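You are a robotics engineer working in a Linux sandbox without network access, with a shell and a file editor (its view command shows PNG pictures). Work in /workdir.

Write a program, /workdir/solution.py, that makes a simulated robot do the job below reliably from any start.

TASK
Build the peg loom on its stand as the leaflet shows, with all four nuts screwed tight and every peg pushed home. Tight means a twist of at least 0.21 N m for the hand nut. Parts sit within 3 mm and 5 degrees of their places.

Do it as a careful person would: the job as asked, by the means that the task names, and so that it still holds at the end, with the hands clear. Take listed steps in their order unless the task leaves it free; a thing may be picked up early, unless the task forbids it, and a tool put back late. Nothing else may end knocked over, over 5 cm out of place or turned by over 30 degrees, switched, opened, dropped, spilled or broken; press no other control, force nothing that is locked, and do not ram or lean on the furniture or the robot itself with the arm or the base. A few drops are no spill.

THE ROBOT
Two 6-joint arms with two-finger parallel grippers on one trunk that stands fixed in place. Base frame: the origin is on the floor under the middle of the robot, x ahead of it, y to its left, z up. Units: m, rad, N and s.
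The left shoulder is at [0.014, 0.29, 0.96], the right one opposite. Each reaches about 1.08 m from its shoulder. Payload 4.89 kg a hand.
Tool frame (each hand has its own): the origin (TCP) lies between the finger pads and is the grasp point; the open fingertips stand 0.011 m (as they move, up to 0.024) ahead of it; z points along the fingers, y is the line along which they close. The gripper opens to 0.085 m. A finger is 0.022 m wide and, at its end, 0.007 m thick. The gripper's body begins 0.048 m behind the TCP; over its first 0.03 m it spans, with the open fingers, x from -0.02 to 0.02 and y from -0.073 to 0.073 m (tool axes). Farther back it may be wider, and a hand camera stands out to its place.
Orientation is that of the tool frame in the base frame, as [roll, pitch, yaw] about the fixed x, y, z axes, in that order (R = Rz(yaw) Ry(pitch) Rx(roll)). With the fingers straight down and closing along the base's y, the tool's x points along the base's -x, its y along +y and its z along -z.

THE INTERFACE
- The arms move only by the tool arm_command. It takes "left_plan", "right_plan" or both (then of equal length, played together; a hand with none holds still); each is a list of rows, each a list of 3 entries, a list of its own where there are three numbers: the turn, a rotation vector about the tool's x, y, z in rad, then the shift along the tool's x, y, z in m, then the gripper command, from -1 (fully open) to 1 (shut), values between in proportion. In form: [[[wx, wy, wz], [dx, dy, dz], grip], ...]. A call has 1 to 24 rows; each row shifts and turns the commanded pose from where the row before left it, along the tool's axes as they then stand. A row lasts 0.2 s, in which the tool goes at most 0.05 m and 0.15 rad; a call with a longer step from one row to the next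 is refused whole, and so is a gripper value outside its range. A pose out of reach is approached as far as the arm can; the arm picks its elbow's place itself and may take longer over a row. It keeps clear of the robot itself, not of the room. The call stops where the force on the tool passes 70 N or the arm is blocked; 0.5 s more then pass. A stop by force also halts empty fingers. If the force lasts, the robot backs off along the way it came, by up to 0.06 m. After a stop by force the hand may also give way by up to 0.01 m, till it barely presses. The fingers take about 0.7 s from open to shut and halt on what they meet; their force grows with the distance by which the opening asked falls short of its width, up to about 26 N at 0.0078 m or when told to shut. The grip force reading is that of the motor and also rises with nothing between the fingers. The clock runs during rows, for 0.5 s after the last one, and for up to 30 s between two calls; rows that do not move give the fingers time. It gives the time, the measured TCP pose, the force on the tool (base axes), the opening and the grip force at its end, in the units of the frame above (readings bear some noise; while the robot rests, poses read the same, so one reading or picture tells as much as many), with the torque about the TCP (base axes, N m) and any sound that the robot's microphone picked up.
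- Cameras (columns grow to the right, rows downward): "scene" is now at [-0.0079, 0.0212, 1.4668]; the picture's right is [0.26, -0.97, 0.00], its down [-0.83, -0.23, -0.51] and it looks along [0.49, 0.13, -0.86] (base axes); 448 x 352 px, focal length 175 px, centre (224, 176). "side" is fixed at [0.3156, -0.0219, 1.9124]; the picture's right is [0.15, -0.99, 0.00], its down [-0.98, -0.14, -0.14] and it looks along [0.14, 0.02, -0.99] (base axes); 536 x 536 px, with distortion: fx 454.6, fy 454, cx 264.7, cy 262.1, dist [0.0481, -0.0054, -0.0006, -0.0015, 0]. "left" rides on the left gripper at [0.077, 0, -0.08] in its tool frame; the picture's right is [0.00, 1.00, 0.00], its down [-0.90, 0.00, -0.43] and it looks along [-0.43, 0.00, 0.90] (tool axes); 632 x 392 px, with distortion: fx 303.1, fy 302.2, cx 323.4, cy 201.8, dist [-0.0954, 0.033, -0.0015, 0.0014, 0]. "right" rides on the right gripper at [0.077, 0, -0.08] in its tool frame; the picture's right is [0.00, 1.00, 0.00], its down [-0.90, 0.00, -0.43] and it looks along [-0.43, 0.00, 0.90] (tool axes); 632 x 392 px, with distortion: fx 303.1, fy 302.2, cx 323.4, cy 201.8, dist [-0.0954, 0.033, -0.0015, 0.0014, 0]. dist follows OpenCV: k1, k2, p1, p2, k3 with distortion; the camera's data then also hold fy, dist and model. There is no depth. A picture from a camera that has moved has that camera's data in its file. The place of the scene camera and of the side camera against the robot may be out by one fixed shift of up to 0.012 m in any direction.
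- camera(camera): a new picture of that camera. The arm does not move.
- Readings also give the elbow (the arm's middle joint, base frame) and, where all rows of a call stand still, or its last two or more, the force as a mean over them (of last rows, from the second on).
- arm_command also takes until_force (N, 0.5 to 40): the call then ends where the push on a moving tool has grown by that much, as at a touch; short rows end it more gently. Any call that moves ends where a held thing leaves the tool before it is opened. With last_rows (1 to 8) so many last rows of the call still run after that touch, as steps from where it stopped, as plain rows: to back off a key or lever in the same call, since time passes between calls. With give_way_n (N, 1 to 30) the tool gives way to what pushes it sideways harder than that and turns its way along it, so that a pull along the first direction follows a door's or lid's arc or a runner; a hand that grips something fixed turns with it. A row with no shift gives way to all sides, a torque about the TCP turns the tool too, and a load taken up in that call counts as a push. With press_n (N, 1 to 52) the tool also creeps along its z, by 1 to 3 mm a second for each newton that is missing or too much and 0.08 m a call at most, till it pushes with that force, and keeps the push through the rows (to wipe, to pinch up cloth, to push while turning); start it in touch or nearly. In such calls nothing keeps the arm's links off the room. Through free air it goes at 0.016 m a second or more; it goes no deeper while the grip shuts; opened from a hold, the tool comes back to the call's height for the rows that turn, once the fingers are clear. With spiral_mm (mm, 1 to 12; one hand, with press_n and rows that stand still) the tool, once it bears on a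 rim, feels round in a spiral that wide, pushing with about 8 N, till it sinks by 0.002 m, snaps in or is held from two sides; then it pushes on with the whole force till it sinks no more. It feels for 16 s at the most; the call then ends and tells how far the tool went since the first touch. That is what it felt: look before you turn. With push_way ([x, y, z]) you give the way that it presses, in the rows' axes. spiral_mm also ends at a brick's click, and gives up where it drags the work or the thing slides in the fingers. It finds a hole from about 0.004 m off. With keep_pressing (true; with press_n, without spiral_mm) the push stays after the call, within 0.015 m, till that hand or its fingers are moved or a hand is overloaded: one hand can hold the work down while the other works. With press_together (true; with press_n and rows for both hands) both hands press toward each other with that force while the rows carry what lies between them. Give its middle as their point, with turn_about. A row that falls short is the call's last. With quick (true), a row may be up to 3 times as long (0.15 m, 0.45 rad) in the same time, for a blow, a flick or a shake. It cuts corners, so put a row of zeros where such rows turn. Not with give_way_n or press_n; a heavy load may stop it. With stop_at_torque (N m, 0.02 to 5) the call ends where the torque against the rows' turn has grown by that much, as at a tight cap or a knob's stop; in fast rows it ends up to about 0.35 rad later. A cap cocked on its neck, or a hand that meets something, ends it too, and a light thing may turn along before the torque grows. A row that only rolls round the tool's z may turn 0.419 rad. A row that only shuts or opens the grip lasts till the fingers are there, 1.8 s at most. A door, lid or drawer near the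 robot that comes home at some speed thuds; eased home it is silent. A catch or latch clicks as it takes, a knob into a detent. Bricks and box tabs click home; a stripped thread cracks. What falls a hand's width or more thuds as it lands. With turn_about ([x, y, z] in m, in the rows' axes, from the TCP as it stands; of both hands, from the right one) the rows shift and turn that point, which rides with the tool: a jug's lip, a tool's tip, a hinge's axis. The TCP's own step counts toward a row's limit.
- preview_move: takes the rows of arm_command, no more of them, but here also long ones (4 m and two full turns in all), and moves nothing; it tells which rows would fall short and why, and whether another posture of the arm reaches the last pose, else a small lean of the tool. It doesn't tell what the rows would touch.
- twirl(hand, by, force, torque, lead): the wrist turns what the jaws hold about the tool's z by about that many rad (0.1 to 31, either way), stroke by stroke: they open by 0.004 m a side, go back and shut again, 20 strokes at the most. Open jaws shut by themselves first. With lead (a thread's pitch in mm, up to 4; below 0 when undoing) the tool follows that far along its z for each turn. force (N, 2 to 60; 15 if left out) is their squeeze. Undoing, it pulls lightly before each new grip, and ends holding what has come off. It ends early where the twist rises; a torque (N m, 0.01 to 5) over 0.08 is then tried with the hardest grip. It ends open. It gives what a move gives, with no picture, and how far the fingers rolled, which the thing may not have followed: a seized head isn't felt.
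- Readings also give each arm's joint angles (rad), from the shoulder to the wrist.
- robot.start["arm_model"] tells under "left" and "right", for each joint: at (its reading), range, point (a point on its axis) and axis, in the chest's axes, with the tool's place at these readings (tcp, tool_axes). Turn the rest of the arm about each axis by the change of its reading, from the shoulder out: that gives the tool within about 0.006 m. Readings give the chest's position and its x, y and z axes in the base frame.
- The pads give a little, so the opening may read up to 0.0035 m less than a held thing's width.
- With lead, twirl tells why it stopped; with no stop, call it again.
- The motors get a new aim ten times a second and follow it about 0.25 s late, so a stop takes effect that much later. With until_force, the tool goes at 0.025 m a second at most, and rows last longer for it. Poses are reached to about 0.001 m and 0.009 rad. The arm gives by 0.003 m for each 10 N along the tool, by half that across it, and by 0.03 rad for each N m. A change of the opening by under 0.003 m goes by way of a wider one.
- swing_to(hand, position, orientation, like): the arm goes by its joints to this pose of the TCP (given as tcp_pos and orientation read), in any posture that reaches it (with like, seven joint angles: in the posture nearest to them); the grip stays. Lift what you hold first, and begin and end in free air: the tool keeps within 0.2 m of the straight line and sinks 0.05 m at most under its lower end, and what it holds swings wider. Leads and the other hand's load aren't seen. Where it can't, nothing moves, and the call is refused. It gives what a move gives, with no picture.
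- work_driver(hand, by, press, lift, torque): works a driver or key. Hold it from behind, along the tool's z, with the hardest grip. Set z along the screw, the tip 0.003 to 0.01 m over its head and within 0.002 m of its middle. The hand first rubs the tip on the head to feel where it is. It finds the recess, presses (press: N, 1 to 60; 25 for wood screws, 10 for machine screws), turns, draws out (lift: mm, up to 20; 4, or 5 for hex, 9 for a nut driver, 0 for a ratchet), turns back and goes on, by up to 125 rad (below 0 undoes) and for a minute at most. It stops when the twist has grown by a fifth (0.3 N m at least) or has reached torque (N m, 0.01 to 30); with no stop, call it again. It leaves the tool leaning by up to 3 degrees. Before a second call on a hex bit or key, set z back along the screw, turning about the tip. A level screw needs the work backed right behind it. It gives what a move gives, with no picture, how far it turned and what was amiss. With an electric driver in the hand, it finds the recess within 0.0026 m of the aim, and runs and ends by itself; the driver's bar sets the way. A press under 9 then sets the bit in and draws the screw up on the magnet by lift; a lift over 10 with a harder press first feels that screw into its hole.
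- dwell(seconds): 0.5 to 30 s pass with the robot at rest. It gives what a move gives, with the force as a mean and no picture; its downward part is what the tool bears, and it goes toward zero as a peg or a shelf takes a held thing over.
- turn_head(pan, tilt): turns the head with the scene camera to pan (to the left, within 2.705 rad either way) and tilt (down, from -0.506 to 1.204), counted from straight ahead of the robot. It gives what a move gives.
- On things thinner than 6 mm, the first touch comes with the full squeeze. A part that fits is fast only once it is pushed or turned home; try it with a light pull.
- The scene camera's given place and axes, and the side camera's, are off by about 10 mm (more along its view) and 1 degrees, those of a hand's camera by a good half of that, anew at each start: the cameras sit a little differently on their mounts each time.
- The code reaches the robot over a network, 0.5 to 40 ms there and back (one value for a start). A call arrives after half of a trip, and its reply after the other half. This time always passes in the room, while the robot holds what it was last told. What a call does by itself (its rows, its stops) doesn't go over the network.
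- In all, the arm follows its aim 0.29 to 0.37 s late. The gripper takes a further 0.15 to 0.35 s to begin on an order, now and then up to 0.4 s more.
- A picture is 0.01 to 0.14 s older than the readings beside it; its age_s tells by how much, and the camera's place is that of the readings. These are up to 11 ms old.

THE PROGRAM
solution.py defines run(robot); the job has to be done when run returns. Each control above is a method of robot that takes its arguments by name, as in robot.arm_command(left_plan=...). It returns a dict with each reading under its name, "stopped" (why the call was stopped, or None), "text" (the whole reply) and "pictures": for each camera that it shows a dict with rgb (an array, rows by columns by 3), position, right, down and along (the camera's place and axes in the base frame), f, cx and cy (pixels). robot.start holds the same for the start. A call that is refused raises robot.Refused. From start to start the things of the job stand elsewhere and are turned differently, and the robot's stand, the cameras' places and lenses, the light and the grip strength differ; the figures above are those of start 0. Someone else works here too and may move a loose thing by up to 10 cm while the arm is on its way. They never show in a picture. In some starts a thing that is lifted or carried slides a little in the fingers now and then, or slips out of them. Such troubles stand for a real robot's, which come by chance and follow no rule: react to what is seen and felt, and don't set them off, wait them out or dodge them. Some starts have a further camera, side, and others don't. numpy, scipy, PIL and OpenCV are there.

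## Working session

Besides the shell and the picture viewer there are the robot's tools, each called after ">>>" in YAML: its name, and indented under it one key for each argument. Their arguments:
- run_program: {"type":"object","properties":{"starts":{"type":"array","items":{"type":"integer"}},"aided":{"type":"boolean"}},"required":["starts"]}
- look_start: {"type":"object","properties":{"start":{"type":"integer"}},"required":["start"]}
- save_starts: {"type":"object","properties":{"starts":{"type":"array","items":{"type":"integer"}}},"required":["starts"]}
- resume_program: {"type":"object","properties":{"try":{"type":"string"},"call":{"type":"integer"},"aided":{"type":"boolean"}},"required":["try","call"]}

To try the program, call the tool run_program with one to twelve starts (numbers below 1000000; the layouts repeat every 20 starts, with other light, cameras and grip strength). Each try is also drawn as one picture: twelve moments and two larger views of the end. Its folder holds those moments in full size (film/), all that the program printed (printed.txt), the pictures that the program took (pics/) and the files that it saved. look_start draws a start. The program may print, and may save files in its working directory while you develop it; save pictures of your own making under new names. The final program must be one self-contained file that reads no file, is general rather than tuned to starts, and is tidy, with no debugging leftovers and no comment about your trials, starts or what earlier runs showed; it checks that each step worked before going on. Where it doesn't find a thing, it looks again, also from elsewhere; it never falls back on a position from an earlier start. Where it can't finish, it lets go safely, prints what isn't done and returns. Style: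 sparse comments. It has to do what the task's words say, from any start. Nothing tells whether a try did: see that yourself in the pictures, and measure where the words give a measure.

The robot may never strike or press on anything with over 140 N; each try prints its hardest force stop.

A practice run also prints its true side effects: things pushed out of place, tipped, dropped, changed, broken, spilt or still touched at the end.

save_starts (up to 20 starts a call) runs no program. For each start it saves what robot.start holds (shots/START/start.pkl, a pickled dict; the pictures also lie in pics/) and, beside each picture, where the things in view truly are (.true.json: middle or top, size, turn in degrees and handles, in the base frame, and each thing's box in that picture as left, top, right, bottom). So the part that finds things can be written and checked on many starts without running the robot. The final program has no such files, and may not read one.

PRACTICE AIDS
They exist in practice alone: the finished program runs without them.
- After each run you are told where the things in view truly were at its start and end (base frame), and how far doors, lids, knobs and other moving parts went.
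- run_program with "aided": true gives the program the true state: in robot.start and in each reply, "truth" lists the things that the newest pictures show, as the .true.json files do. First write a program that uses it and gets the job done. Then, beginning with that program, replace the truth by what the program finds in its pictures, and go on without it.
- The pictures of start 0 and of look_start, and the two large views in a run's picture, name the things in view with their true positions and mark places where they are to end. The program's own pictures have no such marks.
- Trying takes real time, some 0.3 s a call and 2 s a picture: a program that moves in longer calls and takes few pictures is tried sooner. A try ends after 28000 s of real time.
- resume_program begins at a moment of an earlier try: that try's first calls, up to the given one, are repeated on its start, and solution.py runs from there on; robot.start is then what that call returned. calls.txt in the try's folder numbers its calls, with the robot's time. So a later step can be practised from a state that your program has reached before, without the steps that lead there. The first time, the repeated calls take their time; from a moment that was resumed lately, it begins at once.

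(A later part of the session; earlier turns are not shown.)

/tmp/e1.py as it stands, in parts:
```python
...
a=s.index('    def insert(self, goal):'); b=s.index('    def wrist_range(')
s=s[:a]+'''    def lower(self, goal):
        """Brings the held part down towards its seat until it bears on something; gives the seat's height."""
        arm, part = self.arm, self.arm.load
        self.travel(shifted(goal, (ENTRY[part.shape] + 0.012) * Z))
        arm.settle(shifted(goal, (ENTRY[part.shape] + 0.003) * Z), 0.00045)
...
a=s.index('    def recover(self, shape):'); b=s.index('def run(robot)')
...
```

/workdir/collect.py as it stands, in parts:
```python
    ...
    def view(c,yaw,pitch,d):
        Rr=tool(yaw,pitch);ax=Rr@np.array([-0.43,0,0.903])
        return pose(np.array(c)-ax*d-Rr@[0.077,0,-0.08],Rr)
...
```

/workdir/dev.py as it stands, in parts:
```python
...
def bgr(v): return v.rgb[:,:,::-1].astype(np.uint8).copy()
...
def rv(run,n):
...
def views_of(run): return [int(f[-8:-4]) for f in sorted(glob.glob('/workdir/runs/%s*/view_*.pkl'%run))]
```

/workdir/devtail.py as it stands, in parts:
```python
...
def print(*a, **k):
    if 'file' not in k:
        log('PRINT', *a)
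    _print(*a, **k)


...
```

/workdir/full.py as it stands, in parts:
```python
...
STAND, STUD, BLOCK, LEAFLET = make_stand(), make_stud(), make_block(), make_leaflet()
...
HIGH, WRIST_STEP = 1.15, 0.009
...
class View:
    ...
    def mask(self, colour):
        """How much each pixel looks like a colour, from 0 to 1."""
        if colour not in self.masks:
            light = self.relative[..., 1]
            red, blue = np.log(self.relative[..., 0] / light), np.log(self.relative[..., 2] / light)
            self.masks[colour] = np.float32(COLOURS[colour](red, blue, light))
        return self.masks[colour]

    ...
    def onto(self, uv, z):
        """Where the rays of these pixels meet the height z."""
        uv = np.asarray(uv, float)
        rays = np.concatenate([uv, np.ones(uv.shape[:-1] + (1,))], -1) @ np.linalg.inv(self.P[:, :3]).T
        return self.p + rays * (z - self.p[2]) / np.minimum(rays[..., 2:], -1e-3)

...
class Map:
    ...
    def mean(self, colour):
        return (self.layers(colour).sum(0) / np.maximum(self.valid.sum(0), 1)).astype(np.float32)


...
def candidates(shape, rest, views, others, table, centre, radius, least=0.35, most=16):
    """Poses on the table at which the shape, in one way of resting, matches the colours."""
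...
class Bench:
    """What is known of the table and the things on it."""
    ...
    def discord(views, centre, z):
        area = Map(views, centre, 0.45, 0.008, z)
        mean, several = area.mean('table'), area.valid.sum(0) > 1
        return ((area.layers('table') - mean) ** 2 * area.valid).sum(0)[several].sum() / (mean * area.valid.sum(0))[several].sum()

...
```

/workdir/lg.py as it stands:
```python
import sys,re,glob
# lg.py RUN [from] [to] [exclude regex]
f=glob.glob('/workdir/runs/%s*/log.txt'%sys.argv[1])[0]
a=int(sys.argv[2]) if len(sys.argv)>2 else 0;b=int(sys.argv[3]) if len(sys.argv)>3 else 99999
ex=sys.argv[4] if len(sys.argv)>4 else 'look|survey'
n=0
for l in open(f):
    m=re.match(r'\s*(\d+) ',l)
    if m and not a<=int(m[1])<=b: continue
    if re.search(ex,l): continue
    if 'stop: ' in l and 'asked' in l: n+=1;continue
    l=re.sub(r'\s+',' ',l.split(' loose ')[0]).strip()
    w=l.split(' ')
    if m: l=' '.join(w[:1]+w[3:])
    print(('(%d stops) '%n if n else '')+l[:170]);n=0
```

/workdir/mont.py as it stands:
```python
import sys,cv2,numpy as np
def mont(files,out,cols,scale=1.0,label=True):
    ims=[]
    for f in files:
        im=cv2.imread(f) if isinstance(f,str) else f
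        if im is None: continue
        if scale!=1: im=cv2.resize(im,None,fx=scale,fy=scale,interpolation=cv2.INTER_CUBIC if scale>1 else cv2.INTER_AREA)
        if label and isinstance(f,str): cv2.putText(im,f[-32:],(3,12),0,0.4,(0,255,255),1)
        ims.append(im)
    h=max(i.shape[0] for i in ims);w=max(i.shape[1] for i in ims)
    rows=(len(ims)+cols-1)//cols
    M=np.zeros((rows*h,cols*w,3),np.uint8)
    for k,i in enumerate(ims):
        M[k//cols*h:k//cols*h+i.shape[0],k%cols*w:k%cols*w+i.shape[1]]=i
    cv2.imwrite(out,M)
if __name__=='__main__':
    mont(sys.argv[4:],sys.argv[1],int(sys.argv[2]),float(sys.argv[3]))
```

>>> run_program:
  starts: [55,0,42,47,49,3,5,21,22]
  aided: true

```text
start 55: the program ran to its end; ended at 852 s after 390 calls; force stops 0; side effects: none; picture: runs/034_start55/film.png
truly, at the start (base frame, m): loom stand middle [0.737, 0.058, 0.773], turned -141.0 degrees; notched rail middle [0.791, 0.245, 0.749], turned -44.0 degrees; peg bar middle [0.88, 0.237, 0.749], turned -47.0 degrees; lease rod middle [0.562, 0.17, 0.758], turned -133.0 degrees; warp peg middle [0.381, -0.124, 0.76], turned -69.0 degrees; warp peg middle [0.463, -0.221, 0.76], turned -47.0 degrees; warp peg middle [0.626, -0.284, 0.76], turned 59.0 degrees; warp peg middle [0.497, -0.043, 0.76], turned -135.0 degrees; warp peg middle [0.372, 0.013, 0.76], turned 133.0 degrees; notched rail middle [0.882, 0.318, 0.749], turned -46.0 degrees; peg bar middle [1.017, 0.324, 0.749], turned 151.0 degrees; lease rod middle [0.595, 0.14, 0.758], turned -133.0 degrees; warp peg middle [0.546, 0.007, 0.76], turned 2.0 degrees; warp peg middle [0.635, -0.177, 0.76], turned -49.0 degrees; warp peg middle [0.468, 0.0, 0.76], turned -8.0 degrees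; warp peg middle [0.445, 0.139, 0.76], turned 104.0 degrees
truly, at the end (base frame, m): loom stand middle [0.737, 0.057, 0.773], turned -141.0 degrees; notched rail middle [0.816, 0.119, 0.769], turned -51.0 degrees; peg bar middle [0.788, -0.006, 0.787], turned -141.0 degrees; lease rod middle [0.562, 0.17, 0.758], turned -133.0 degrees; warp peg middle [0.381, -0.124, 0.76], turned -69.0 degrees; warp peg middle [0.463, -0.221, 0.76], turned -47.0 degrees; warp peg middle [0.626, -0.284, 0.76], turned 59.0 degrees; warp peg middle [0.497, -0.043, 0.76], turned -135.0 degrees; warp peg middle [0.372, 0.013, 0.76], turned 133.0 degrees; notched rail middle [0.659, -0.005, 0.769], turned -52.0 degrees; peg bar middle [0.686, 0.122, 0.787], turned -141.0 degrees; lease rod middle [0.595, 0.14, 0.758], turned -133.0 degrees; warp peg middle [0.546, 0.007, 0.76], turned 2.0 degrees; warp peg middle [0.635, -0.177, 0.76], turned -49.0 degrees; warp peg middle [0.468, 0.0, 0.76], turned -8.0 degrees; warp peg middle [0.445, 0.139, 0.76], turned 104.0 degrees
trying again: the bar is not in its place
not done: 2 x nut not tight

start 0: the program ran to its end; ended at 791 s after 378 calls; force stops 0; side effects: none; picture: runs/034_start0/film.png
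truly, at the start (base frame, m): loom stand middle [0.492, 0.11, 0.773], turned -90.0 degrees; notched rail middle [0.504, 0.284, 0.749], turned 168.0 degrees; peg bar middle [0.444, 0.354, 0.749], turned -2.0 degrees; lease rod middle [0.301, 0.163, 0.758], turned -89.0 degrees; warp peg middle [0.302, -0.248, 0.76], turned -75.0 degrees; warp peg middle [0.655, -0.158, 0.76], turned -60.0 degrees; warp peg middle [0.378, -0.239, 0.76], turned -24.0 degrees; warp peg middle [0.275, -0.198, 0.76], turned -45.0 degrees; warp peg middle [0.421, -0.181, 0.76], turned 166.0 degrees; notched rail middle [0.507, 0.426, 0.749], turned 2.0 degrees; peg bar middle [0.452, 0.495, 0.749], turned 10.0 degrees; lease rod middle [0.345, 0.164, 0.758], turned -89.0 degrees; warp peg middle [0.641, -0.195, 0.76], turned 171.0 degrees; warp peg middle [0.606, -0.256, 0.76], turned -65.0 degrees; warp peg middle [0.436, -0.255, 0.76], turned -75.0 degrees; warp peg middle [0.373, -0.16, 0.76], turned 7.0 degrees
truly, at the end (base frame, m): loom stand middle [0.492, 0.109, 0.773], turned -91.0 degrees; notched rail middle [0.492, 0.208, 0.769], turned 179.0 degrees; peg bar middle [0.573, 0.108, 0.787], turned -91.0 degrees; lease rod middle [0.301, 0.163, 0.758], turned -89.0 degrees; warp peg middle [0.302, -0.248, 0.76], turned -75.0 degrees; warp peg middle [0.655, -0.158, 0.76], turned -60.0 degrees; warp peg middle [0.378, -0.239, 0.76], turned -24.0 degrees; warp peg middle [0.275, -0.198, 0.76], turned -45.0 degrees; warp peg middle [0.421, -0.181, 0.76], turned 166.0 degrees; notched rail middle [0.491, 0.009, 0.769], turned -1.0 degrees; peg bar middle [0.41, 0.111, 0.787], turned -91.0 degrees; lease rod middle [0.345, 0.164, 0.758], turned -89.0 degrees; warp peg middle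 [0.641, -0.195, 0.76], turned 171.0 degrees; warp peg middle [0.606, -0.256, 0.76], turned -65.0 degrees; warp peg middle [0.436, -0.255, 0.76], turned -75.0 degrees; warp peg middle [0.373, -0.16, 0.76], turned 7.0 degrees
trying again: the nut does not get tight
not done: 2 x nut not tight

start 42: the program ran to its end; ended at 1044 s after 528 calls; force stops 0; side effects: none; picture: runs/034_start42/film.png
truly, at the start (base frame, m): loom stand middle [0.479, 0.205, 0.773], turned -178.0 degrees; notched rail middle [0.431, 0.357, 0.749], turned -176.0 degrees; peg bar middle [0.402, 0.408, 0.749], turned 0.0 degrees; lease rod middle [0.244, 0.151, 0.758], turned -107.0 degrees; warp peg middle [0.595, -0.186, 0.76], turned 149.0 degrees; warp peg middle [0.339, -0.136, 0.76], turned -21.0 degrees; warp peg middle [0.293, -0.137, 0.76], turned 166.0 degrees; warp peg middle [0.365, -0.078, 0.76], turned 9.0 degrees; warp peg middle [0.549, -0.026, 0.76], turned -148.0 degrees; notched rail middle [0.337, 0.472, 0.749], turned 0.0 degrees; peg bar middle [0.4, 0.536, 0.749], turned -9.0 degrees; lease rod middle [0.286, 0.138, 0.758], turned -107.0 degrees; warp peg middle [0.319, -0.085, 0.76], turned -137.0 degrees; warp peg middle [0.355, -0.225, 0.76], turned -111.0 degrees; warp peg middle [0.383, -0.143, 0.76], turned 135.0 degrees; warp peg middle [0.241, -0.085, 0.76], turned -58.0 degrees
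truly, at the end (base frame, m): loom stand middle [0.481, 0.206, 0.773], turned -178.0 degrees; notched rail middle [0.382, 0.205, 0.769], turned 91.0 degrees; peg bar middle [0.479, 0.288, 0.787], turned 2.0 degrees; lease rod middle [0.244, 0.151, 0.758], turned -107.0 degrees; warp peg middle [0.595, -0.186, 0.76], turned 149.0 degrees; warp peg middle [0.339, -0.136, 0.76], turned -21.0 degrees; warp peg middle [0.293, -0.137, 0.76], turned 166.0 degrees; warp peg middle [0.365, -0.078, 0.76], turned 9.0 degrees; warp peg middle [0.549, -0.026, 0.76], turned -148.0 degrees; notched rail middle [0.582, 0.208, 0.769], turned -88.0 degrees; peg bar middle [0.483, 0.124, 0.787], turned 1.0 degrees; lease rod middle [0.286, 0.138, 0.758], turned -107.0 degrees; warp peg middle [0.319, -0.085, 0.76], turned -137.0 degrees; warp peg middle [0.355, -0.225, 0.76], turned -111.0 degrees; warp peg middle [0.383, -0.143, 0.76], turned 135.0 degrees; warp peg middle [0.241, -0.085, 0.76], turned -58.0 degrees
trying again: the rail has slipped out
the loom is built

start 47: the program ran to its end; ended at 639 s after 324 calls; force stops 0; side effects: none; picture: runs/034_start47/film.png
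truly, at the start (base frame, m): loom stand middle [0.42, 0.282, 0.773], turned -91.0 degrees; notched rail middle [0.329, 0.44, 0.749], turned -1.0 degrees; peg bar middle [0.323, 0.506, 0.749], turned 0.0 degrees; lease rod middle [0.22, 0.263, 0.758], turned -96.0 degrees; warp peg middle [0.579, 0.164, 0.76], turned -2.0 degrees; warp peg middle [0.579, 0.069, 0.76], turned -6.0 degrees; warp peg middle [0.227, 0.006, 0.76], turned 175.0 degrees; warp peg middle [0.33, -0.133, 0.76], turned 149.0 degrees; warp peg middle [0.555, -0.015, 0.76], turned 122.0 degrees; notched rail middle [0.444, 0.575, 0.749], turned -2.0 degrees; peg bar middle [0.502, 0.634, 0.749], turned -6.0 degrees; lease rod middle [0.264, 0.258, 0.758], turned -96.0 degrees; warp peg middle [0.638, -0.099, 0.76], turned 90.0 degrees; warp peg middle [0.213, 0.09, 0.76], turned 152.0 degrees; warp peg middle [0.564, 0.102, 0.76], turned 96.0 degrees; warp peg middle [0.345, 0.106, 0.76], turned 34.0 degrees
truly, at the end (base frame, m): loom stand middle [0.42, 0.282, 0.773], turned -91.0 degrees; notched rail middle [0.422, 0.382, 0.769], turned -1.0 degrees; peg bar middle [0.503, 0.28, 0.787], turned -91.0 degrees; lease rod middle [0.22, 0.263, 0.758], turned -96.0 degrees; warp peg middle [0.579, 0.164, 0.76], turned -2.0 degrees; warp peg middle [0.579, 0.069, 0.76], turned -6.0 degrees; warp peg middle [0.227, 0.006, 0.76], turned 175.0 degrees; warp peg middle [0.33, -0.133, 0.76], turned 149.0 degrees; warp peg middle [0.555, -0.015, 0.76], turned 122.0 degrees; notched rail middle [0.418, 0.182, 0.769], turned -1.0 degrees; peg bar middle [0.338, 0.284, 0.787], turned -91.0 degrees; lease rod middle [0.264, 0.258, 0.758], turned -96.0 degrees; warp peg middle [0.638, -0.099, 0.76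], turned 90.0 degrees; warp peg middle [0.213, 0.09, 0.76], turned 152.0 degrees; warp peg middle [0.564, 0.102, 0.76], turned 96.0 degrees; warp peg middle [0.345, 0.106, 0.76], turned 34.0 degrees
trying again: no loose peg is in sight
trying again: no loose peg is in sight
trying again: no loose peg is in sight
trying again: no loose peg is in sight
trying again: no loose peg is in sight
trying again: no loose peg is in sight
trying again: no loose peg is in sight
trying again: no loose peg is in sight
trying again: no loose peg is in sight
trying again: no loose peg is in sight
trying again: no loose peg is in sight
stopped: gave up on a peg
not done: 1 x peg not in place, 4 x nut not tight

start 49: the program ran to its end; ended at 642 s after 304 calls; force stops 0; side effects: none; picture: runs/034_start49/film.png
truly, at the start (base frame, m): loom stand middle [0.478, 0.209, 0.773], turned -92.0 degrees; notched rail middle [0.388, 0.39, 0.749], turned -174.0 degrees; peg bar middle [0.433, 0.448, 0.749], turned -1.0 degrees; lease rod middle [0.29, 0.21, 0.758], turned -90.0 degrees; warp peg middle [0.613, 0.064, 0.76], turned -170.0 degrees; warp peg middle [0.422, -0.142, 0.76], turned 171.0 degrees; warp peg middle [0.278, -0.006, 0.76], turned -40.0 degrees; warp peg middle [0.28, 0.062, 0.76], turned 97.0 degrees; warp peg middle [0.347, 0.042, 0.76], turned 126.0 degrees; notched rail middle [0.44, 0.5, 0.749], turned 0.0 degrees; peg bar middle [0.376, 0.574, 0.749], turned 167.0 degrees; lease rod middle [0.334, 0.21, 0.758], turned -90.0 degrees; warp peg middle [0.338, -0.104, 0.76], turned -47.0 degrees; warp peg middle [0.626, -0.004, 0.76], turned -39.0 degrees; warp peg middle [0.284, -0.081, 0.76], turned 160.0 degrees; warp peg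 middle [0.44, -0.039, 0.76], turned -111.0 degrees
truly, at the end (base frame, m): loom stand middle [0.478, 0.209, 0.773], turned -92.0 degrees; notched rail middle [0.481, 0.31, 0.769], turned 178.0 degrees; peg bar middle [0.561, 0.206, 0.787], turned -92.0 degrees; lease rod middle [0.29, 0.21, 0.758], turned -90.0 degrees; warp peg middle [0.613, 0.064, 0.76], turned -170.0 degrees; warp peg middle [0.422, -0.142, 0.76], turned 171.0 degrees; warp peg middle [0.278, -0.006, 0.76], turned -40.0 degrees; warp peg middle [0.28, 0.062, 0.76], turned 97.0 degrees; warp peg middle [0.347, 0.042, 0.76], turned 126.0 degrees; notched rail middle [0.475, 0.11, 0.769], turned -2.0 degrees; peg bar middle [0.397, 0.212, 0.787], turned 88.0 degrees; lease rod middle [0.334, 0.21, 0.758], turned -90.0 degrees; warp peg middle [0.338, -0.104, 0.76], turned -47.0 degrees; warp peg middle [0.626, -0.004, 0.76], turned -39.0 degrees; warp peg middle [0.284, -0.081, 0.76], turned 160.0 degrees; warp peg middle [0.44, -0.039, 0.76], turned -111.0 degrees
trying again: no loose peg is in sight
trying again: no loose peg is in sight
trying again: no loose peg is in sight
trying again: no loose peg is in sight
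trying again: no loose peg is in sight
trying again: no loose peg is in sight
trying again: no loose peg is in sight
trying again: no loose peg is in sight
trying again: no loose peg is in sight
trying again: no loose peg is in sight
trying again: no loose peg is in sight
stopped: gave up on a peg
not done: 1 x peg not in place, 4 x nut not tight

start 3: the program ran to its end; ended at 102 s after 45 calls; force stops 0; side effects: none; picture: runs/034_start3/film.png
truly, at the start (base frame, m): loom stand middle [0.477, 0.118, 0.773], turned -81.0 degrees; notched rail middle [0.39, 0.282, 0.749], turned 0.0 degrees; peg bar middle [0.408, 0.344, 0.749], turned 1.0 degrees; lease rod middle [0.22, 0.127, 0.758], turned -96.0 degrees; warp peg middle [0.537, -0.149, 0.76], turned 32.0 degrees; warp peg middle [0.581, -0.264, 0.76], turned -72.0 degrees; warp peg middle [0.381, -0.095, 0.76], turned -25.0 degrees; warp peg middle [0.341, -0.261, 0.76], turned -102.0 degrees; warp peg middle [0.387, -0.146, 0.76], turned 122.0 degrees; notched rail middle [0.368, 0.395, 0.749], turned 3.0 degrees; peg bar middle [0.402, 0.493, 0.749], turned 22.0 degrees; lease rod middle [0.264, 0.123, 0.758], turned -96.0 degrees; warp peg middle [0.58, -0.075, 0.76], turned 61.0 degrees; warp peg middle [0.24, -0.047, 0.76], turned 155.0 degrees; warp peg middle [0.344, -0.23, 0.76], turned 91.0 degrees; warp peg middle [0.358, -0.191, 0.76], turned 70.0 degrees
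truly, at the end (base frame, m): loom stand middle [0.477, 0.118, 0.773], turned -81.0 degrees; notched rail middle [0.39, 0.282, 0.749], turned 0.0 degrees; peg bar middle [0.408, 0.344, 0.749], turned 1.0 degrees; lease rod middle [0.22, 0.127, 0.758], turned -96.0 degrees; warp peg middle [0.537, -0.149, 0.76], turned 32.0 degrees; warp peg middle [0.581, -0.264, 0.76], turned -72.0 degrees; warp peg middle [0.381, -0.095, 0.76], turned -25.0 degrees; warp peg middle [0.341, -0.261, 0.76], turned -102.0 degrees; warp peg middle [0.387, -0.146, 0.76], turned 122.0 degrees; notched rail middle [0.368, 0.395, 0.749], turned 3.0 degrees; peg bar middle [0.402, 0.493, 0.749], turned 22.0 degrees; lease rod middle [0.264, 0.123, 0.758], turned -96.0 degrees; warp peg middle [0.58, -0.075, 0.76], turned 61.0 degrees; warp peg middle [0.24, -0.047, 0.76], turned 155.0 degrees; warp peg middle [0.344, -0.23, 0.76], turned 91.0 degrees; warp peg middle [0.358, -0.191, 0.76], turned 70.0 degrees
looking again: the stand is not in sight
looking again: the stand is not in sight
looking again: the stand is not in sight
stopped: the workplace could not be made out
not done: 2 x rail not in place, 2 x bar not in place, 4 x nut not tight

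start 5: the program ran to its end; ended at 770 s after 335 calls; force stops 0; side effects: none; picture: runs/034_start5/film.png
truly, at the start (base frame, m): loom stand middle [0.485, 0.217, 0.773], turned -94.0 degrees; notched rail middle [0.39, 0.382, 0.749], turned 0.0 degrees; peg bar middle [0.394, 0.439, 0.749], turned -7.0 degrees; lease rod middle [0.261, 0.233, 0.758], turned -99.0 degrees; warp peg middle [0.268, 0.003, 0.76], turned 81.0 degrees; warp peg middle [0.306, -0.081, 0.76], turned -73.0 degrees; warp peg middle [0.348, -0.08, 0.76], turned -148.0 degrees; warp peg middle [0.591, -0.127, 0.76], turned 24.0 degrees; warp peg middle [0.366, 0.023, 0.76], turned 44.0 degrees; notched rail middle [0.337, 0.516, 0.749], turned 7.0 degrees; peg bar middle [0.495, 0.601, 0.749], turned -10.0 degrees; lease rod middle [0.304, 0.226, 0.758], turned -99.0 degrees; warp peg middle [0.573, 0.026, 0.76], turned -56.0 degrees; warp peg middle [0.424, -0.186, 0.76], turned -21.0 degrees; warp peg middle [0.34, -0.043, 0.76], turned -148.0 degrees; warp peg middle [0.542, -0.127, 0.76], turned -58.0 degrees
truly, at the end (base frame, m): loom stand middle [0.485, 0.217, 0.773], turned -94.0 degrees; notched rail middle [0.478, 0.118, 0.769], turned 176.0 degrees; peg bar middle [0.403, 0.223, 0.787], turned -94.0 degrees; lease rod middle [0.259, 0.232, 0.758], turned -98.0 degrees; warp peg middle [0.268, 0.003, 0.76], turned 81.0 degrees; warp peg middle [0.306, -0.081, 0.76], turned -73.0 degrees; warp peg middle [0.348, -0.08, 0.76], turned -148.0 degrees; warp peg middle [0.591, -0.127, 0.76], turned 24.0 degrees; warp peg middle [0.366, 0.023, 0.76], turned 44.0 degrees; notched rail middle [0.491, 0.317, 0.769], turned -4.0 degrees; peg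 bar middle [0.567, 0.212, 0.787], turned -94.0 degrees; lease rod middle [0.313, 0.219, 0.754], turned -89.0 degrees; warp peg middle [0.573, 0.026, 0.76], turned -56.0 degrees; warp peg middle [0.424, -0.186, 0.76], turned -21.0 degrees; warp peg middle [0.34, -0.043, 0.76], turned -148.0 degrees; warp peg middle [0.542, -0.127, 0.76], turned -58.0 degrees
trying again: the rail has slipped out
trying again: the rail has slipped out
trying again: the bar has slipped out
trying again: the bar has slipped out
not done: 4 x nut not tight

start 21: the program ran to its end; ended at 1458 s after 590 calls; force stops 0; side effects: none; picture: runs/034_start21/film.png
truly, at the start (base frame, m): loom stand middle [0.522, 0.174, 0.773], turned -92.0 degrees; notched rail middle [0.465, 0.337, 0.749], turned 1.0 degrees; peg bar middle [0.668, 0.423, 0.749], turned -166.0 degrees; lease rod middle [0.323, 0.178, 0.758], turned -86.0 degrees; warp peg middle [0.488, -0.17, 0.76], turned -115.0 degrees; warp peg middle [0.5, 0.028, 0.76], turned 51.0 degrees; warp peg middle [0.354, -0.064, 0.76], turned 116.0 degrees; warp peg middle [0.673, -0.156, 0.76], turned 173.0 degrees; warp peg middle [0.637, -0.035, 0.76], turned -173.0 degrees; notched rail middle [0.512, 0.557, 0.749], turned 180.0 degrees; peg bar middle [0.607, 0.499, 0.749], turned -1.0 degrees; lease rod middle [0.367, 0.181, 0.758], turned -86.0 degrees; warp peg middle [0.67, 0.01, 0.76], turned 157.0 degrees; warp peg middle [0.371, -0.104, 0.76], turned -116.0 degrees; warp peg middle [0.628, -0.099, 0.76], turned -111.0 degrees; warp peg middle [0.733, -0.22, 0.76], turned 146.0 degrees
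truly, at the end (base frame, m): loom stand middle [0.538, 0.166, 0.773], turned -99.0 degrees; notched rail middle [0.523, 0.068, 0.769], turned -9.0 degrees; peg bar middle [0.619, 0.154, 0.787], turned 81.0 degrees; lease rod middle [0.331, 0.201, 0.758], turned -127.0 degrees; warp peg middle [0.488, -0.17, 0.76], turned -115.0 degrees; warp peg middle [0.5, 0.028, 0.76], turned 51.0 degrees; warp peg middle [0.354, -0.064, 0.76], turned 116.0 degrees; warp peg middle [0.673, -0.156, 0.76], turned 173.0 degrees; warp peg middle [0.637, -0.035, 0.76], turned -173.0 degrees; notched rail middle [0.553, 0.265, 0.769], turned 171.0 degrees; peg bar middle [0.457, 0.179, 0.787], turned -99.0 degrees; lease rod middle [0.378, 0.399, 0.746], turned -66.0 degrees; warp peg middle [0.67, 0.01, 0.76], turned 157.0 degrees; warp peg middle [0.371, -0.104, 0.76], turned -116.0 degrees; warp peg middle [0.628, -0.099, 0.76], turned -111.0 degrees; warp peg middle [0.733, -0.22, 0.76], turned 146.0 degrees
trying again: no loose rail is in sight
trying again: the nut has slipped out
trying again: the nut has slipped out
trying again: the nut was not caught squarely
trying again: the nut has slipped out
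trying again: the fingers can not get at the nut
trying again: the fingers can not get at the nut
trying again: the fingers can not get at the nut
trying again: the fingers can not get at the nut
trying again: the fingers can not get at the nut
trying again: the fingers can not get at the nut
trying again: the fingers can not get at the nut
trying again: the fingers can not get at the nut
trying again: the fingers can not get at the nut
stopped: gave up on a nut
not done: 1 x nut not in place, 3 x nut not tight

start 22: the program ran to its end; ended at 502 s after 236 calls; force stops 0; side effects: none; picture: runs/034_start22/film.png
truly, at the start (base frame, m): loom stand middle [0.479, 0.205, 0.773], turned -178.0 degrees; notched rail middle [0.431, 0.357, 0.749], turned -176.0 degrees; peg bar middle [0.402, 0.408, 0.749], turned 0.0 degrees; lease rod middle [0.244, 0.15, 0.758], turned -107.0 degrees; warp peg middle [0.595, -0.186, 0.76], turned 149.0 degrees; warp peg middle [0.339, -0.136, 0.76], turned -21.0 degrees; warp peg middle [0.293, -0.137, 0.76], turned 166.0 degrees; warp peg middle [0.365, -0.079, 0.76], turned 9.0 degrees; warp peg middle [0.549, -0.027, 0.76], turned -148.0 degrees; notched rail middle [0.337, 0.472, 0.749], turned 0.0 degrees; peg bar middle [0.4, 0.536, 0.749], turned -9.0 degrees; lease rod middle [0.286, 0.138, 0.758], turned -107.0 degrees; warp peg middle [0.319, -0.085, 0.76], turned -137.0 degrees; warp peg middle [0.354, -0.225, 0.76], turned -111.0 degrees; warp peg middle [0.383, -0.143, 0.76], turned 135.0 degrees; warp peg middle [0.241, -0.085, 0.76], turned -58.0 degrees
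truly, at the end (base frame, m): loom stand middle [0.479, 0.205, 0.773], turned -178.0 degrees; notched rail middle [0.38, 0.201, 0.769], turned 92.0 degrees; peg bar middle [0.475, 0.288, 0.787], turned 2.0 degrees; lease rod middle [0.453, 0.2, 0.781], turned 17.0 degrees; warp peg middle [0.595, -0.186, 0.76], turned 149.0 degrees; warp peg middle [0.339, -0.136, 0.76], turned -21.0 degrees; warp peg middle [0.293, -0.137, 0.76], turned 166.0 degrees; warp peg middle [0.365, -0.079, 0.76], turned 9.0 degrees; warp peg middle [0.549, -0.027, 0.76], turned -148.0 degrees; notched rail middle [0.579, 0.208, 0.769], turned -88.0 degrees; peg bar middle [0.482, 0.123, 0.787], turned 2.0 degrees; lease rod middle [0.349, 0.213, 0.777], turned -142.0 degrees; warp peg middle [0.319, -0.085, 0.76], turned -137.0 degrees; warp peg middle [0.354, -0.225, 0.76], turned -111.0 degrees; warp peg middle [0.383, -0.143, 0.76], turned 135.0 degrees; warp peg middle [0.241, -0.085, 0.76], turned -58.0 degrees
trying again: the rod has slipped out
trying again: the fingers met something beside the rod
trying again: the rod has slipped out
trying again: no free place for the rod
trying again: no free place for the rod
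trying again: no free place for the rod
trying again: no free place for the rod
trying again: no free place for the rod
trying again: no free place for the rod
trying again: no free place for the rod
trying again: no free place for the rod
stopped: gave up on a rod
while withdrawing: no free place for the rod
not done: 2 x rod not in place, 3 x peg not in place, 4 x nut not tight
```

```bash
cd /workdir && cat dev.py t8.py; python lg.py 034_start3 0 100 xxx; ls runs/034_start3 runs/034_start3/pics | head -60
```

```text
import sys,glob,pickle,importlib,os,time
src=''.join(open(f).read() for f in sorted(glob.glob('/workdir/src/*.py')))
open('/workdir/full.py','w').write(src)
from full import *
import full
from mont import mont
np.set_printoptions(precision=4,suppress=True,linewidth=170)
DIRS=sorted(glob.glob('/workdir/runs/01[89]_start*'))
class FA:
    def __init__(s,side): s.side=side;s.mount=np.zeros(6);s.load=None;s.tone=np.array([-0.12,-0.13])
def load(d,mounts=True):
    D=pickle.load(open(d+'/data.pkl','rb'));A={s:FA(s) for s in('left','right')};V=[]
    if mounts and os.path.exists(d+'/m.pkl'):
        m=pickle.load(open(d+'/m.pkl','rb'))
        for s in A:A[s].mount=m[s]
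    for l in D['log']:
        a=A[l['side']];a.T=l['T'];a.width=l['width'];v=View(l['pic'],a);v.tag=l['tag'];v.side=l['side'];V.append(v)
    return V,D['truth'],A
def bgr(v): return v.rgb[:,:,::-1].astype(np.uint8).copy()
SH={s.name:s for s in (STAND,BLOCK,BAR,RAIL,ROD,NUT,PEG,LEAFLET,RACK)}
def known(d): return [Thing(SH[n],T) for n,T in pickle.load(open(d+'/k.pkl','rb'))]
def draw(fits,v,k=2,gain=1,crop=None):
    im=cv2.resize(bgr(v),None,fx=k,fy=k,interpolation=cv2.INTER_CUBIC);U=[]
    for f in fits:
        for e in f.edges:
            if e.view is not v: continue
            uv=v.project(apply(f.T,e.points));U.append(uv)
            for p,q,h,w in zip(uv,e.found,e.hit,e.weight):
                P=tuple(int(c) for c in ((p+0.5)*k-0.5)*16);Q=tuple(int(c) for c in ((p+(q-p)*gain+0.5)*k-0.5)*16)
                if gain>1 and w>0.3: cv2.line(im,P,Q,(255,0,255),1,cv2.LINE_AA,4)
                cv2.circle(im,P,16,(255,0,0) if h else (0,0,255),-1,cv2.LINE_AA,4)
    if crop:
        c=(v.project(fits[0].p)*k).astype(int);im=cv2.getRectSubPix(im,(crop,crop),tuple(map(float,c)))
    return im
def plot(b,W,res=0.0025):
    m=Map(W,b.stand.p+[0,0.1,0],0.55,res,b.table+0.01)
    im=sum(v.sample(v.rgb,uv)*ok[...,None] for v,uv,ok in zip(W,m.uv,m.valid))/np.maximum(m.valid.sum(0),1)[...,None]
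    im=im[:,:,::-1].astype(np.uint8).copy();px=lambda P:((np.asarray(P)[:,:2]-m.points[0,0,:2])/res).round().astype(np.int32)
    for t in b.things:
        for s in t.shape.solids: cv2.polylines(im,[cv2.convexHull(px(apply(t.T,s.corners)))],True,(0,0,255) if t in b.loose and t.upright else (255,0,255) if t in b.loose else (255,0,0),1)
    for p in px(b.clutter): cv2.circle(im,tuple(map(int,p)),0,(0,255,255))
    if b.border is not None: cv2.polylines(im,[px(b.border[:,0])],True,(0,255,255),1)
    return im.transpose(1,0,2)[::-1,::-1].copy()
def rv(run,n):
    "view, things, load of a logged run"
    d=pickle.load(open(glob.glob('/workdir/runs/%s*/view_%04d.pkl'%(run,n))[0],'rb'))
    a=FA(d['side']);a.T=d['T'];a.width=d['width'];a.mount=d['mount'];a.tone=d['tone']
    pic=dict(d['pic']);pic['rgb']=cv2.imdecode(pic['rgb'],1)
    v=View(pic,a);v.truth=d['truth']
    things=[Thing(SH[s],T) for s,T in d['things'] or []]
    ld=d['load'] and min((t for t in things if t.shape.name==d['load'][0]),key=lambda t:norm(t.p-d['load'][1][:3,3]))
    return v,things,ld
def views_of(run): return [int(f[-8:-4]) for f in sorted(glob.glob('/workdir/runs/%s*/view_*.pkl'%run))]
from dev import *
ims=[]
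for run,n in [a.split(':') for a in sys.argv[1:]]:
    n=min(views_of(run),key=lambda k:abs(k-int(n)))
    v,things,ld=rv(run,n)
    im=bgr(v)
    for t in things:
        if t.shape is LEAFLET: continue
        for s in t.shape.solids:
            c=apply(t.T,s.corners)
            if ((c-v.p)@v.T[:3,2]).min()>0.02: cv2.polylines(im,[cv2.convexHull(v.project(c).round().astype(np.int32))],True,(0,0,255) if t is ld else (255,0,0),1)
    cv2.putText(im,'%s %d'%(run,n),(5,15),0,0.5,(0,255,255))
    ims.append(im)
while len(ims)%2: ims.append(ims[0]*0)
cv2.imwrite('v/a.png',np.vstack([np.hstack(ims[i:i+2]) for i in range(0,len(ims),2)]))
3 overview
5 look right 1
7 look right 2
10 look left 3
12 look left 4
14 look left 5
16 look left 6
16 PRINT looking again: the stand is not in sight
16 overview
19 look right 7
21 look right 8
24 look left 9
26 look left 10
28 look left 11
30 look left 12
30 PRINT looking again: the stand is not in sight
30 overview
33 look right 13
35 look right 14
38 look left 15
40 look left 16
42 look left 17
44 look left 18
44 PRINT looking again: the stand is not in sight
44 PRINT stopped: the workplace could not be made out
44 withdraw
45 PRINT not done: 2 x rail not in place, 2 x bar not in place, 4 x nut not tight
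45 end
runs/034_start3:
calls.txt
film
film.png
log.txt
pics
printed.txt
solution.py
view_0005.pkl
view_0007.pkl
view_0010.pkl
view_0012.pkl
view_0014.pkl
view_0016.pkl
view_0019.pkl
view_0021.pkl
view_0024.pkl
view_0026.pkl
view_0028.pkl
view_0030.pkl
view_0033.pkl
view_0035.pkl
view_0038.pkl
view_0040.pkl
view_0042.pkl
view_0044.pkl

runs/034_start3/pics:
000_left.json
000_left.png
000_right.json
000_right.png
000_scene.json
000_scene.png
000_side.json
000_side.png
006_right.json
006_right.png
009_right.json
009_right.png
013_left.json
013_left.png
015_left.json
015_left.png
018_left.json
018_left.png
020_left.json
020_left.png
024_right.json
024_right.png
027_right.json
027_right.png
031_left.json
031_left.png
033_left.json
033_left.png
036_left.json
036_left.png
038_left.json
038_left.png
```

```bash
cd /workdir && cat > t20.py <<'E'
from dev import *
run=sys.argv[1]
V=[rv(run,n)[0] for n in views_of(run)[:6]]
rows=[]
for v in V:
    print(v.arm.tone)
    m=np.dstack([v.mask('table'),v.mask('green'),v.mask('warm')])*255
    rows.append(np.hstack([bgr(v),m.astype(np.uint8)]))
cv2.imwrite('v/a.png',cv2.resize(np.hstack([np.vstack(rows[:3]),np.vstack(rows[3:])]),None,fx=0.7,fy=0.7,interpolation=cv2.INTER_AREA))
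centre = np.mean([view.onto(view.K[:2, 2], HIGH - 0.4) for view in V], axis=0)
print([(round(z,2),round(float(Bench.discord(V,centre,z)),3)) for z in np.arange(HIGH - 0.6, HIGH - 0.25, 0.02)])
print([(round(float(s),2),T[:3,3]) for s,T in candidates(STAND,STAND.rests[0],V,[],0.74,centre,0.58,0.2)][:3])
E
python t20.py 034_start3
```

```text
[-0.0881 -0.1378]
[-0.0818 -0.1374]
[-0.12 -0.13]
[-0.12 -0.13]
[-0.12 -0.13]
[-0.12 -0.13]
[(np.float64(0.55), 0.636), (np.float64(0.57), 0.625), (np.float64(0.59), 0.618), (np.float64(0.61), 0.611), (np.float64(0.63), 0.599), (np.float64(0.65), 0.587), (np.float64(0.67), 0.583), (np.float64(0.69), 0.572), (np.float64(0.71), 0.555), (np.float64(0.73), 0.552), (np.float64(0.75), 0.542), (np.float64(0.77), 0.532), (np.float64(0.79), 0.53), (np.float64(0.81), 0.525), (np.float64(0.83), 0.516), (np.float64(0.85), 0.511), (np.float64(0.87), 0.514), (np.float64(0.89), 0.506)]
[(0.7, array([0.4746, 0.1201, 0.74  ])), (0.42, array([0.4666, 0.2161, 0.74  ])), (0.42, array([0.4986, 0.0201, 0.74  ]))]
```

View /workdir/v/a.png

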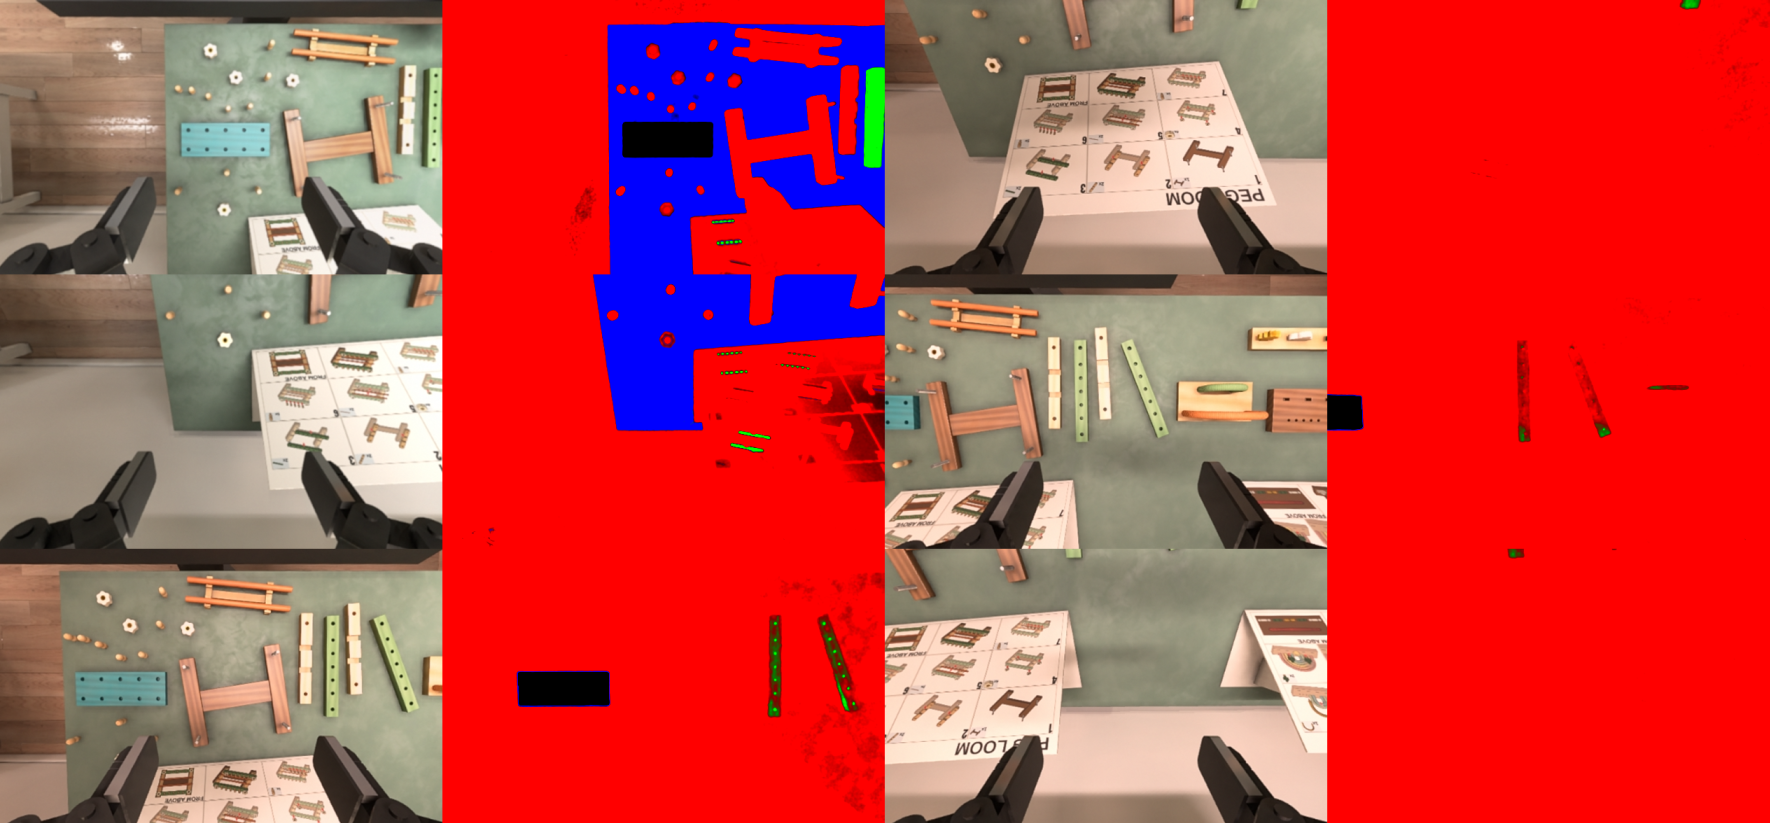

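```bash
cd /workdir && python lg.py 034_start21 0 120 'look' | head -40; python t20.py 034_start21; ls shots | head -50 | tr '\n' ' '
```

```text
3 overview
16 survey
31 survey
45 update
45 loom w0.78 q0.93 m0.50 n1250 [ 0.63 0.03 -1.39]
45 install rail [ 0. 100.] built 0
45 take left rail at [512.12 557.31 748.79] slack 0.014
54 width [25.9]
57 hold q0.54 m0.85 n201 [ 0.06 0. -0.31 -6.51]
57 loom w0.89 q0.98 m0.50 n395 [-0.08 -0.08 0.56]
59 above [ 0.11 0.16 -3.5 3.1 0.36]
63 insert [ 1.11 0.16 -0.3 -1.5 0.7 7.7 ]
68 loom w0.71 q0.88 m0.50 n437 [ 0.11 -0.2 2.43]
68 seated q0.96 m0.96 n214 [0.72 0.24 0. ]
68 install rail [ 0. -100.] built 1
68 ! install no
68 PRINT trying again: no
68 free_hand
70 search
70 survey
76 update
76 loom w0.83 q0.92 m0.72 n1453 [ 0.21 0.34 -3.7 ]
76 install rail [ 0. -100.] built 1
76 take left rail at [465.81 336.96 748.79] slack 0.014
86 width [26.2]
89 hold q0.39 m0.96 n177 [ 0.6 -0. -1.19 6.33]
89 loom w0.74 q0.89 m0.67 n546 [-0.13 0.05 -0.13]
93 above [ 0.54 0.11 3.65 1.89 -0.25]
96 insert [ 0.94 0.11 -0.16 -1.3 1.4 7.9 ]
103 loom w0.66 q0.80 m0.72 n583 [-0.23 -0.1 -0.85]
103 seated q0.96 m0.96 n225 [0.61 0.83 0. ]
103 install bar [82. 0.] built 2
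103 take left bar at [669.16 423.37 748.79] slack 0.014
111 width [27.9]
114 hold q0.49 m0.68 n165 [ -1. 0.01 1.69 -39.98]
114 loom w0.70 q0.80 m0.82 n477 [0.52 0.09 3.41]
114 guide q0.72 m0.50 n250 [0.11 0.18 0.62]
117 above [ 0.11 -0.32 2.01 0.53 -2.63]
120 insert [-0.29 -0.42 -0.3 -3.7 0.2 6.5 ]
[-0.0625 -0.1392]
[-0.0704 -0.1327]
[-0.0684 -0.165 ]
[-0.0708 -0.1589]
[-0.0656 -0.1681]
[-0.0653 -0.164 ]
[(np.float64(0.55), 0.217), (np.float64(0.57), 0.215), (np.float64(0.59), 0.211), (np.float64(0.61), 0.207), (np.float64(0.63), 0.2), (np.float64(0.65), 0.196), (np.float64(0.67), 0.194), (np.float64(0.69), 0.185), (np.float64(0.71), 0.162), (np.float64(0.73), 0.132), (np.float64(0.75), 0.091), (np.float64(0.77), 0.068), (np.float64(0.79), 0.076), (np.float64(0.81), 0.1), (np.float64(0.83), 0.111), (np.float64(0.85), 0.124), (np.float64(0.87), 0.144), (np.float64(0.89), 0.154)]
[(0.77, array([0.5191, 0.1672, 0.74  ])), (0.41, array([0.5151, 0.2232, 0.74  ])), (0.35, array([0.4191, 0.1752, 0.74  ]))]
0 1 10 11 12 13 14 15 16 17 18 19 2 3 4 5 6 7 8 9 
```

View /workdir/v/a.png

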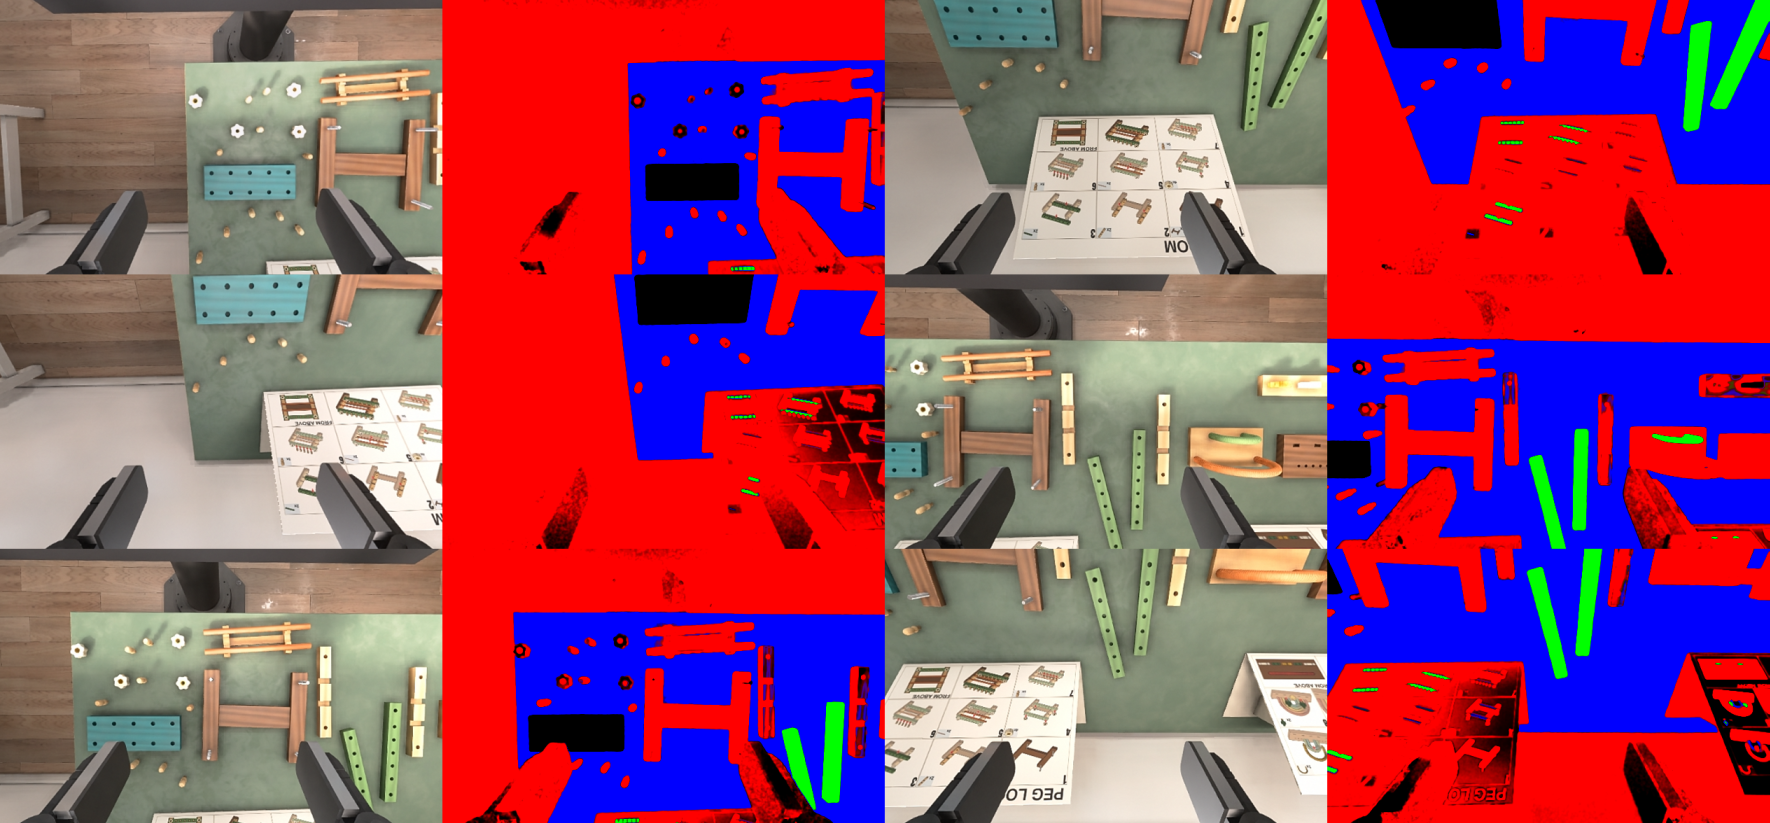

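```bash
cd /workdir && python lg.py 034_start21 150 9999 'look|survey|stroke|above|guide| hold' | cut -c1-150 | head -130
```

```text
150 insert [ 0.59 -0.24 -0.1 -1.1 -0.7 5.9 ]
156 loom w0.69 q0.83 m0.84 n767 [ 0.12 -0.03 -1.15]
156 seated q0.88 m0.97 n266 [0.05 0.37 0. ]
156 install nut [ 82. 100.] built 4
156 take left nut at [445.01 10.61 748.79] slack 0.014
164 width [30.7]
166 DROPPED nut [512.6 118.1 877.3]
167 ! install the nut has slipped out
167 PRINT trying again: the nut has slipped out
167 free_hand
169 search
175 update
175 loom w0.69 q0.85 m0.87 n2793 [-0.14 0.35 -2.34]
175 install nut [ 82. 100.] built 4
175 rescue
185 rough width [30.7 32. ]
187 set_down
(1 stops) 194 search
200 update
200 loom w0.78 q0.92 m0.82 n575 [ 0.23 -0.44 -0.44]
200 install nut [ 82. 100.] built 4
201 take left nut at [349.95 0.1 748.79] slack 0.014
209 width [30.9]
212 DROPPED nut [605.2 273.3 880.3]
213 ! install the nut has slipped out
213 PRINT trying again: the nut has slipped out
213 free_hand
215 search
221 update
221 loom w0.84 q0.90 m0.86 n1791 [-0.24 0.41 0.36]
221 install nut [ 82. 100.] built 4
221 take left nut at [ 441.63 -129.58 748.79] slack 0.014
230 width [30.8]
234 loom w0.61 q0.80 m0.80 n537 [-0.42 -0.35 3.65]
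239 insert [0.42 0.02 6.82 1.9 0.7 4.7 ]
240 first turn [-0.58 -0.28 6.02 4.4 -0.4 -0.4 5.5 ]
247 loom w0.79 q0.90 m0.87 n709 [ 0.07 0.11 -4.06]
247 seated q0.84 m0.81 n70 [-0.32 -0.6 0. ]
247 tighten
247 take left nut at [607.18 271.59 811.51] slack 0.014
254 width [30.7]
310 snug [ 2. 6. 7. 3. 6. 7. 10. 2. 9. 22. 24. 23. 32. 36.]
316 loom w0.66 q0.78 m0.89 n468 [-1.32 1.06 -7. ]
316 seated q0.91 m0.75 n68 [-0.03 -0.79 0. ]
316 install nut [ 82. -100.] built 5
317 take left nut at [ 371.48 -223.46 748.79] slack 0.014
325 width [0.]
325 ! take the nut was not caught squarely
325 ! install the nut was not caught squarely
325 PRINT trying again: the nut was not caught squarely
325 free_hand
327 search
336 update
336 install nut [ 82. -100.] built 5
336 take left nut at [ 460.69 -210.76 748.79] slack 0.014
344 width [30.7]
346 sound: ['heard: thud']
346 DROPPED nut [563.3 -3.8 877.2]
347 ! install the nut has slipped out
347 PRINT trying again: the nut has slipped out
347 free_hand
349 search
355 update
355 loom w0.58 q0.73 m0.84 n1386 [-0.31 0.31 -3.53]
359 astray [ 0.25 471.65 -177.1 836.3 ]
365 update
365 loom w0.72 q0.83 m0.89 n3002 [ 0.09 0.01 -1.06]
369 astray [ 0.71 372.69 181.65 740.9 ]
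369 install nut [ 82. -100.] built 5
369 rescue
378 rough width [12.2 31.08]
380 set_down
388 search
397 update
403 astray [0.]
409 update
409 loom w0.68 q0.84 m0.88 n2922 [ 17.77 -9.66 -109.57]
413 astray [ 0.82 332.19 161.82 738.44]
413 install nut [ 82. -100.] built 5
413 rescue
413 ! rescue the fingers can not get at the nut
413 ! install the fingers can not get at the nut
413 PRINT trying again: the fingers can not get at the nut
413 free_hand
415 search
421 update
421 loom w0.78 q0.87 m0.85 n2594 [-0.33 -0.02 -0.2 ]
425 astray [0.]
431 update
431 loom w0.72 q0.87 m0.87 n3003 [ 0.21 -0.04 -0.38]
435 astray [0.]
435 install nut [ 82. -100.] built 5
435 rescue
435 ! rescue the fingers can not get at the nut
435 ! install the fingers can not get at the nut
435 PRINT trying again: the fingers can not get at the nut
435 free_hand
437 search
443 update
443 loom w0.77 q0.86 m0.86 n2589 [-0.12 -0.12 0.22]
447 astray [0.]
453 update
453 loom w0.73 q0.87 m0.87 n3002 [ 0.13 0.22 -0.18]
457 astray [0.]
457 install nut [ 82. -100.] built 5
457 rescue
457 ! rescue the fingers can not get at the nut
457 ! install the fingers can not get at the nut
457 PRINT trying again: the fingers can not get at the nut
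457 free_hand
459 search
465 update
465 loom w0.80 q0.88 m0.85 n2648 [-0.08 -0.07 0.24]
469 astray [0.]
475 update
475 loom w0.69 q0.86 m0.88 n3006 [ 0.14 -0.03 -0.25]
479 astray [0.]
479 install nut [ 82. -100.] built 5
479 rescue
479 ! rescue the fingers can not get at the nut
479 ! install the fingers can not get at the nut
479 PRINT trying again: the fingers can not get at the nut
479 free_hand
481 search
487 update
487 loom w0.77 q0.87 m0.85 n2636 [-0.21 -0.08 0.13]
491 astray [0.]
497 update
497 loom w0.69 q0.84 m0.88 n3001 [ 0.23 0.13 -0.47]
501 astray [0.]
```

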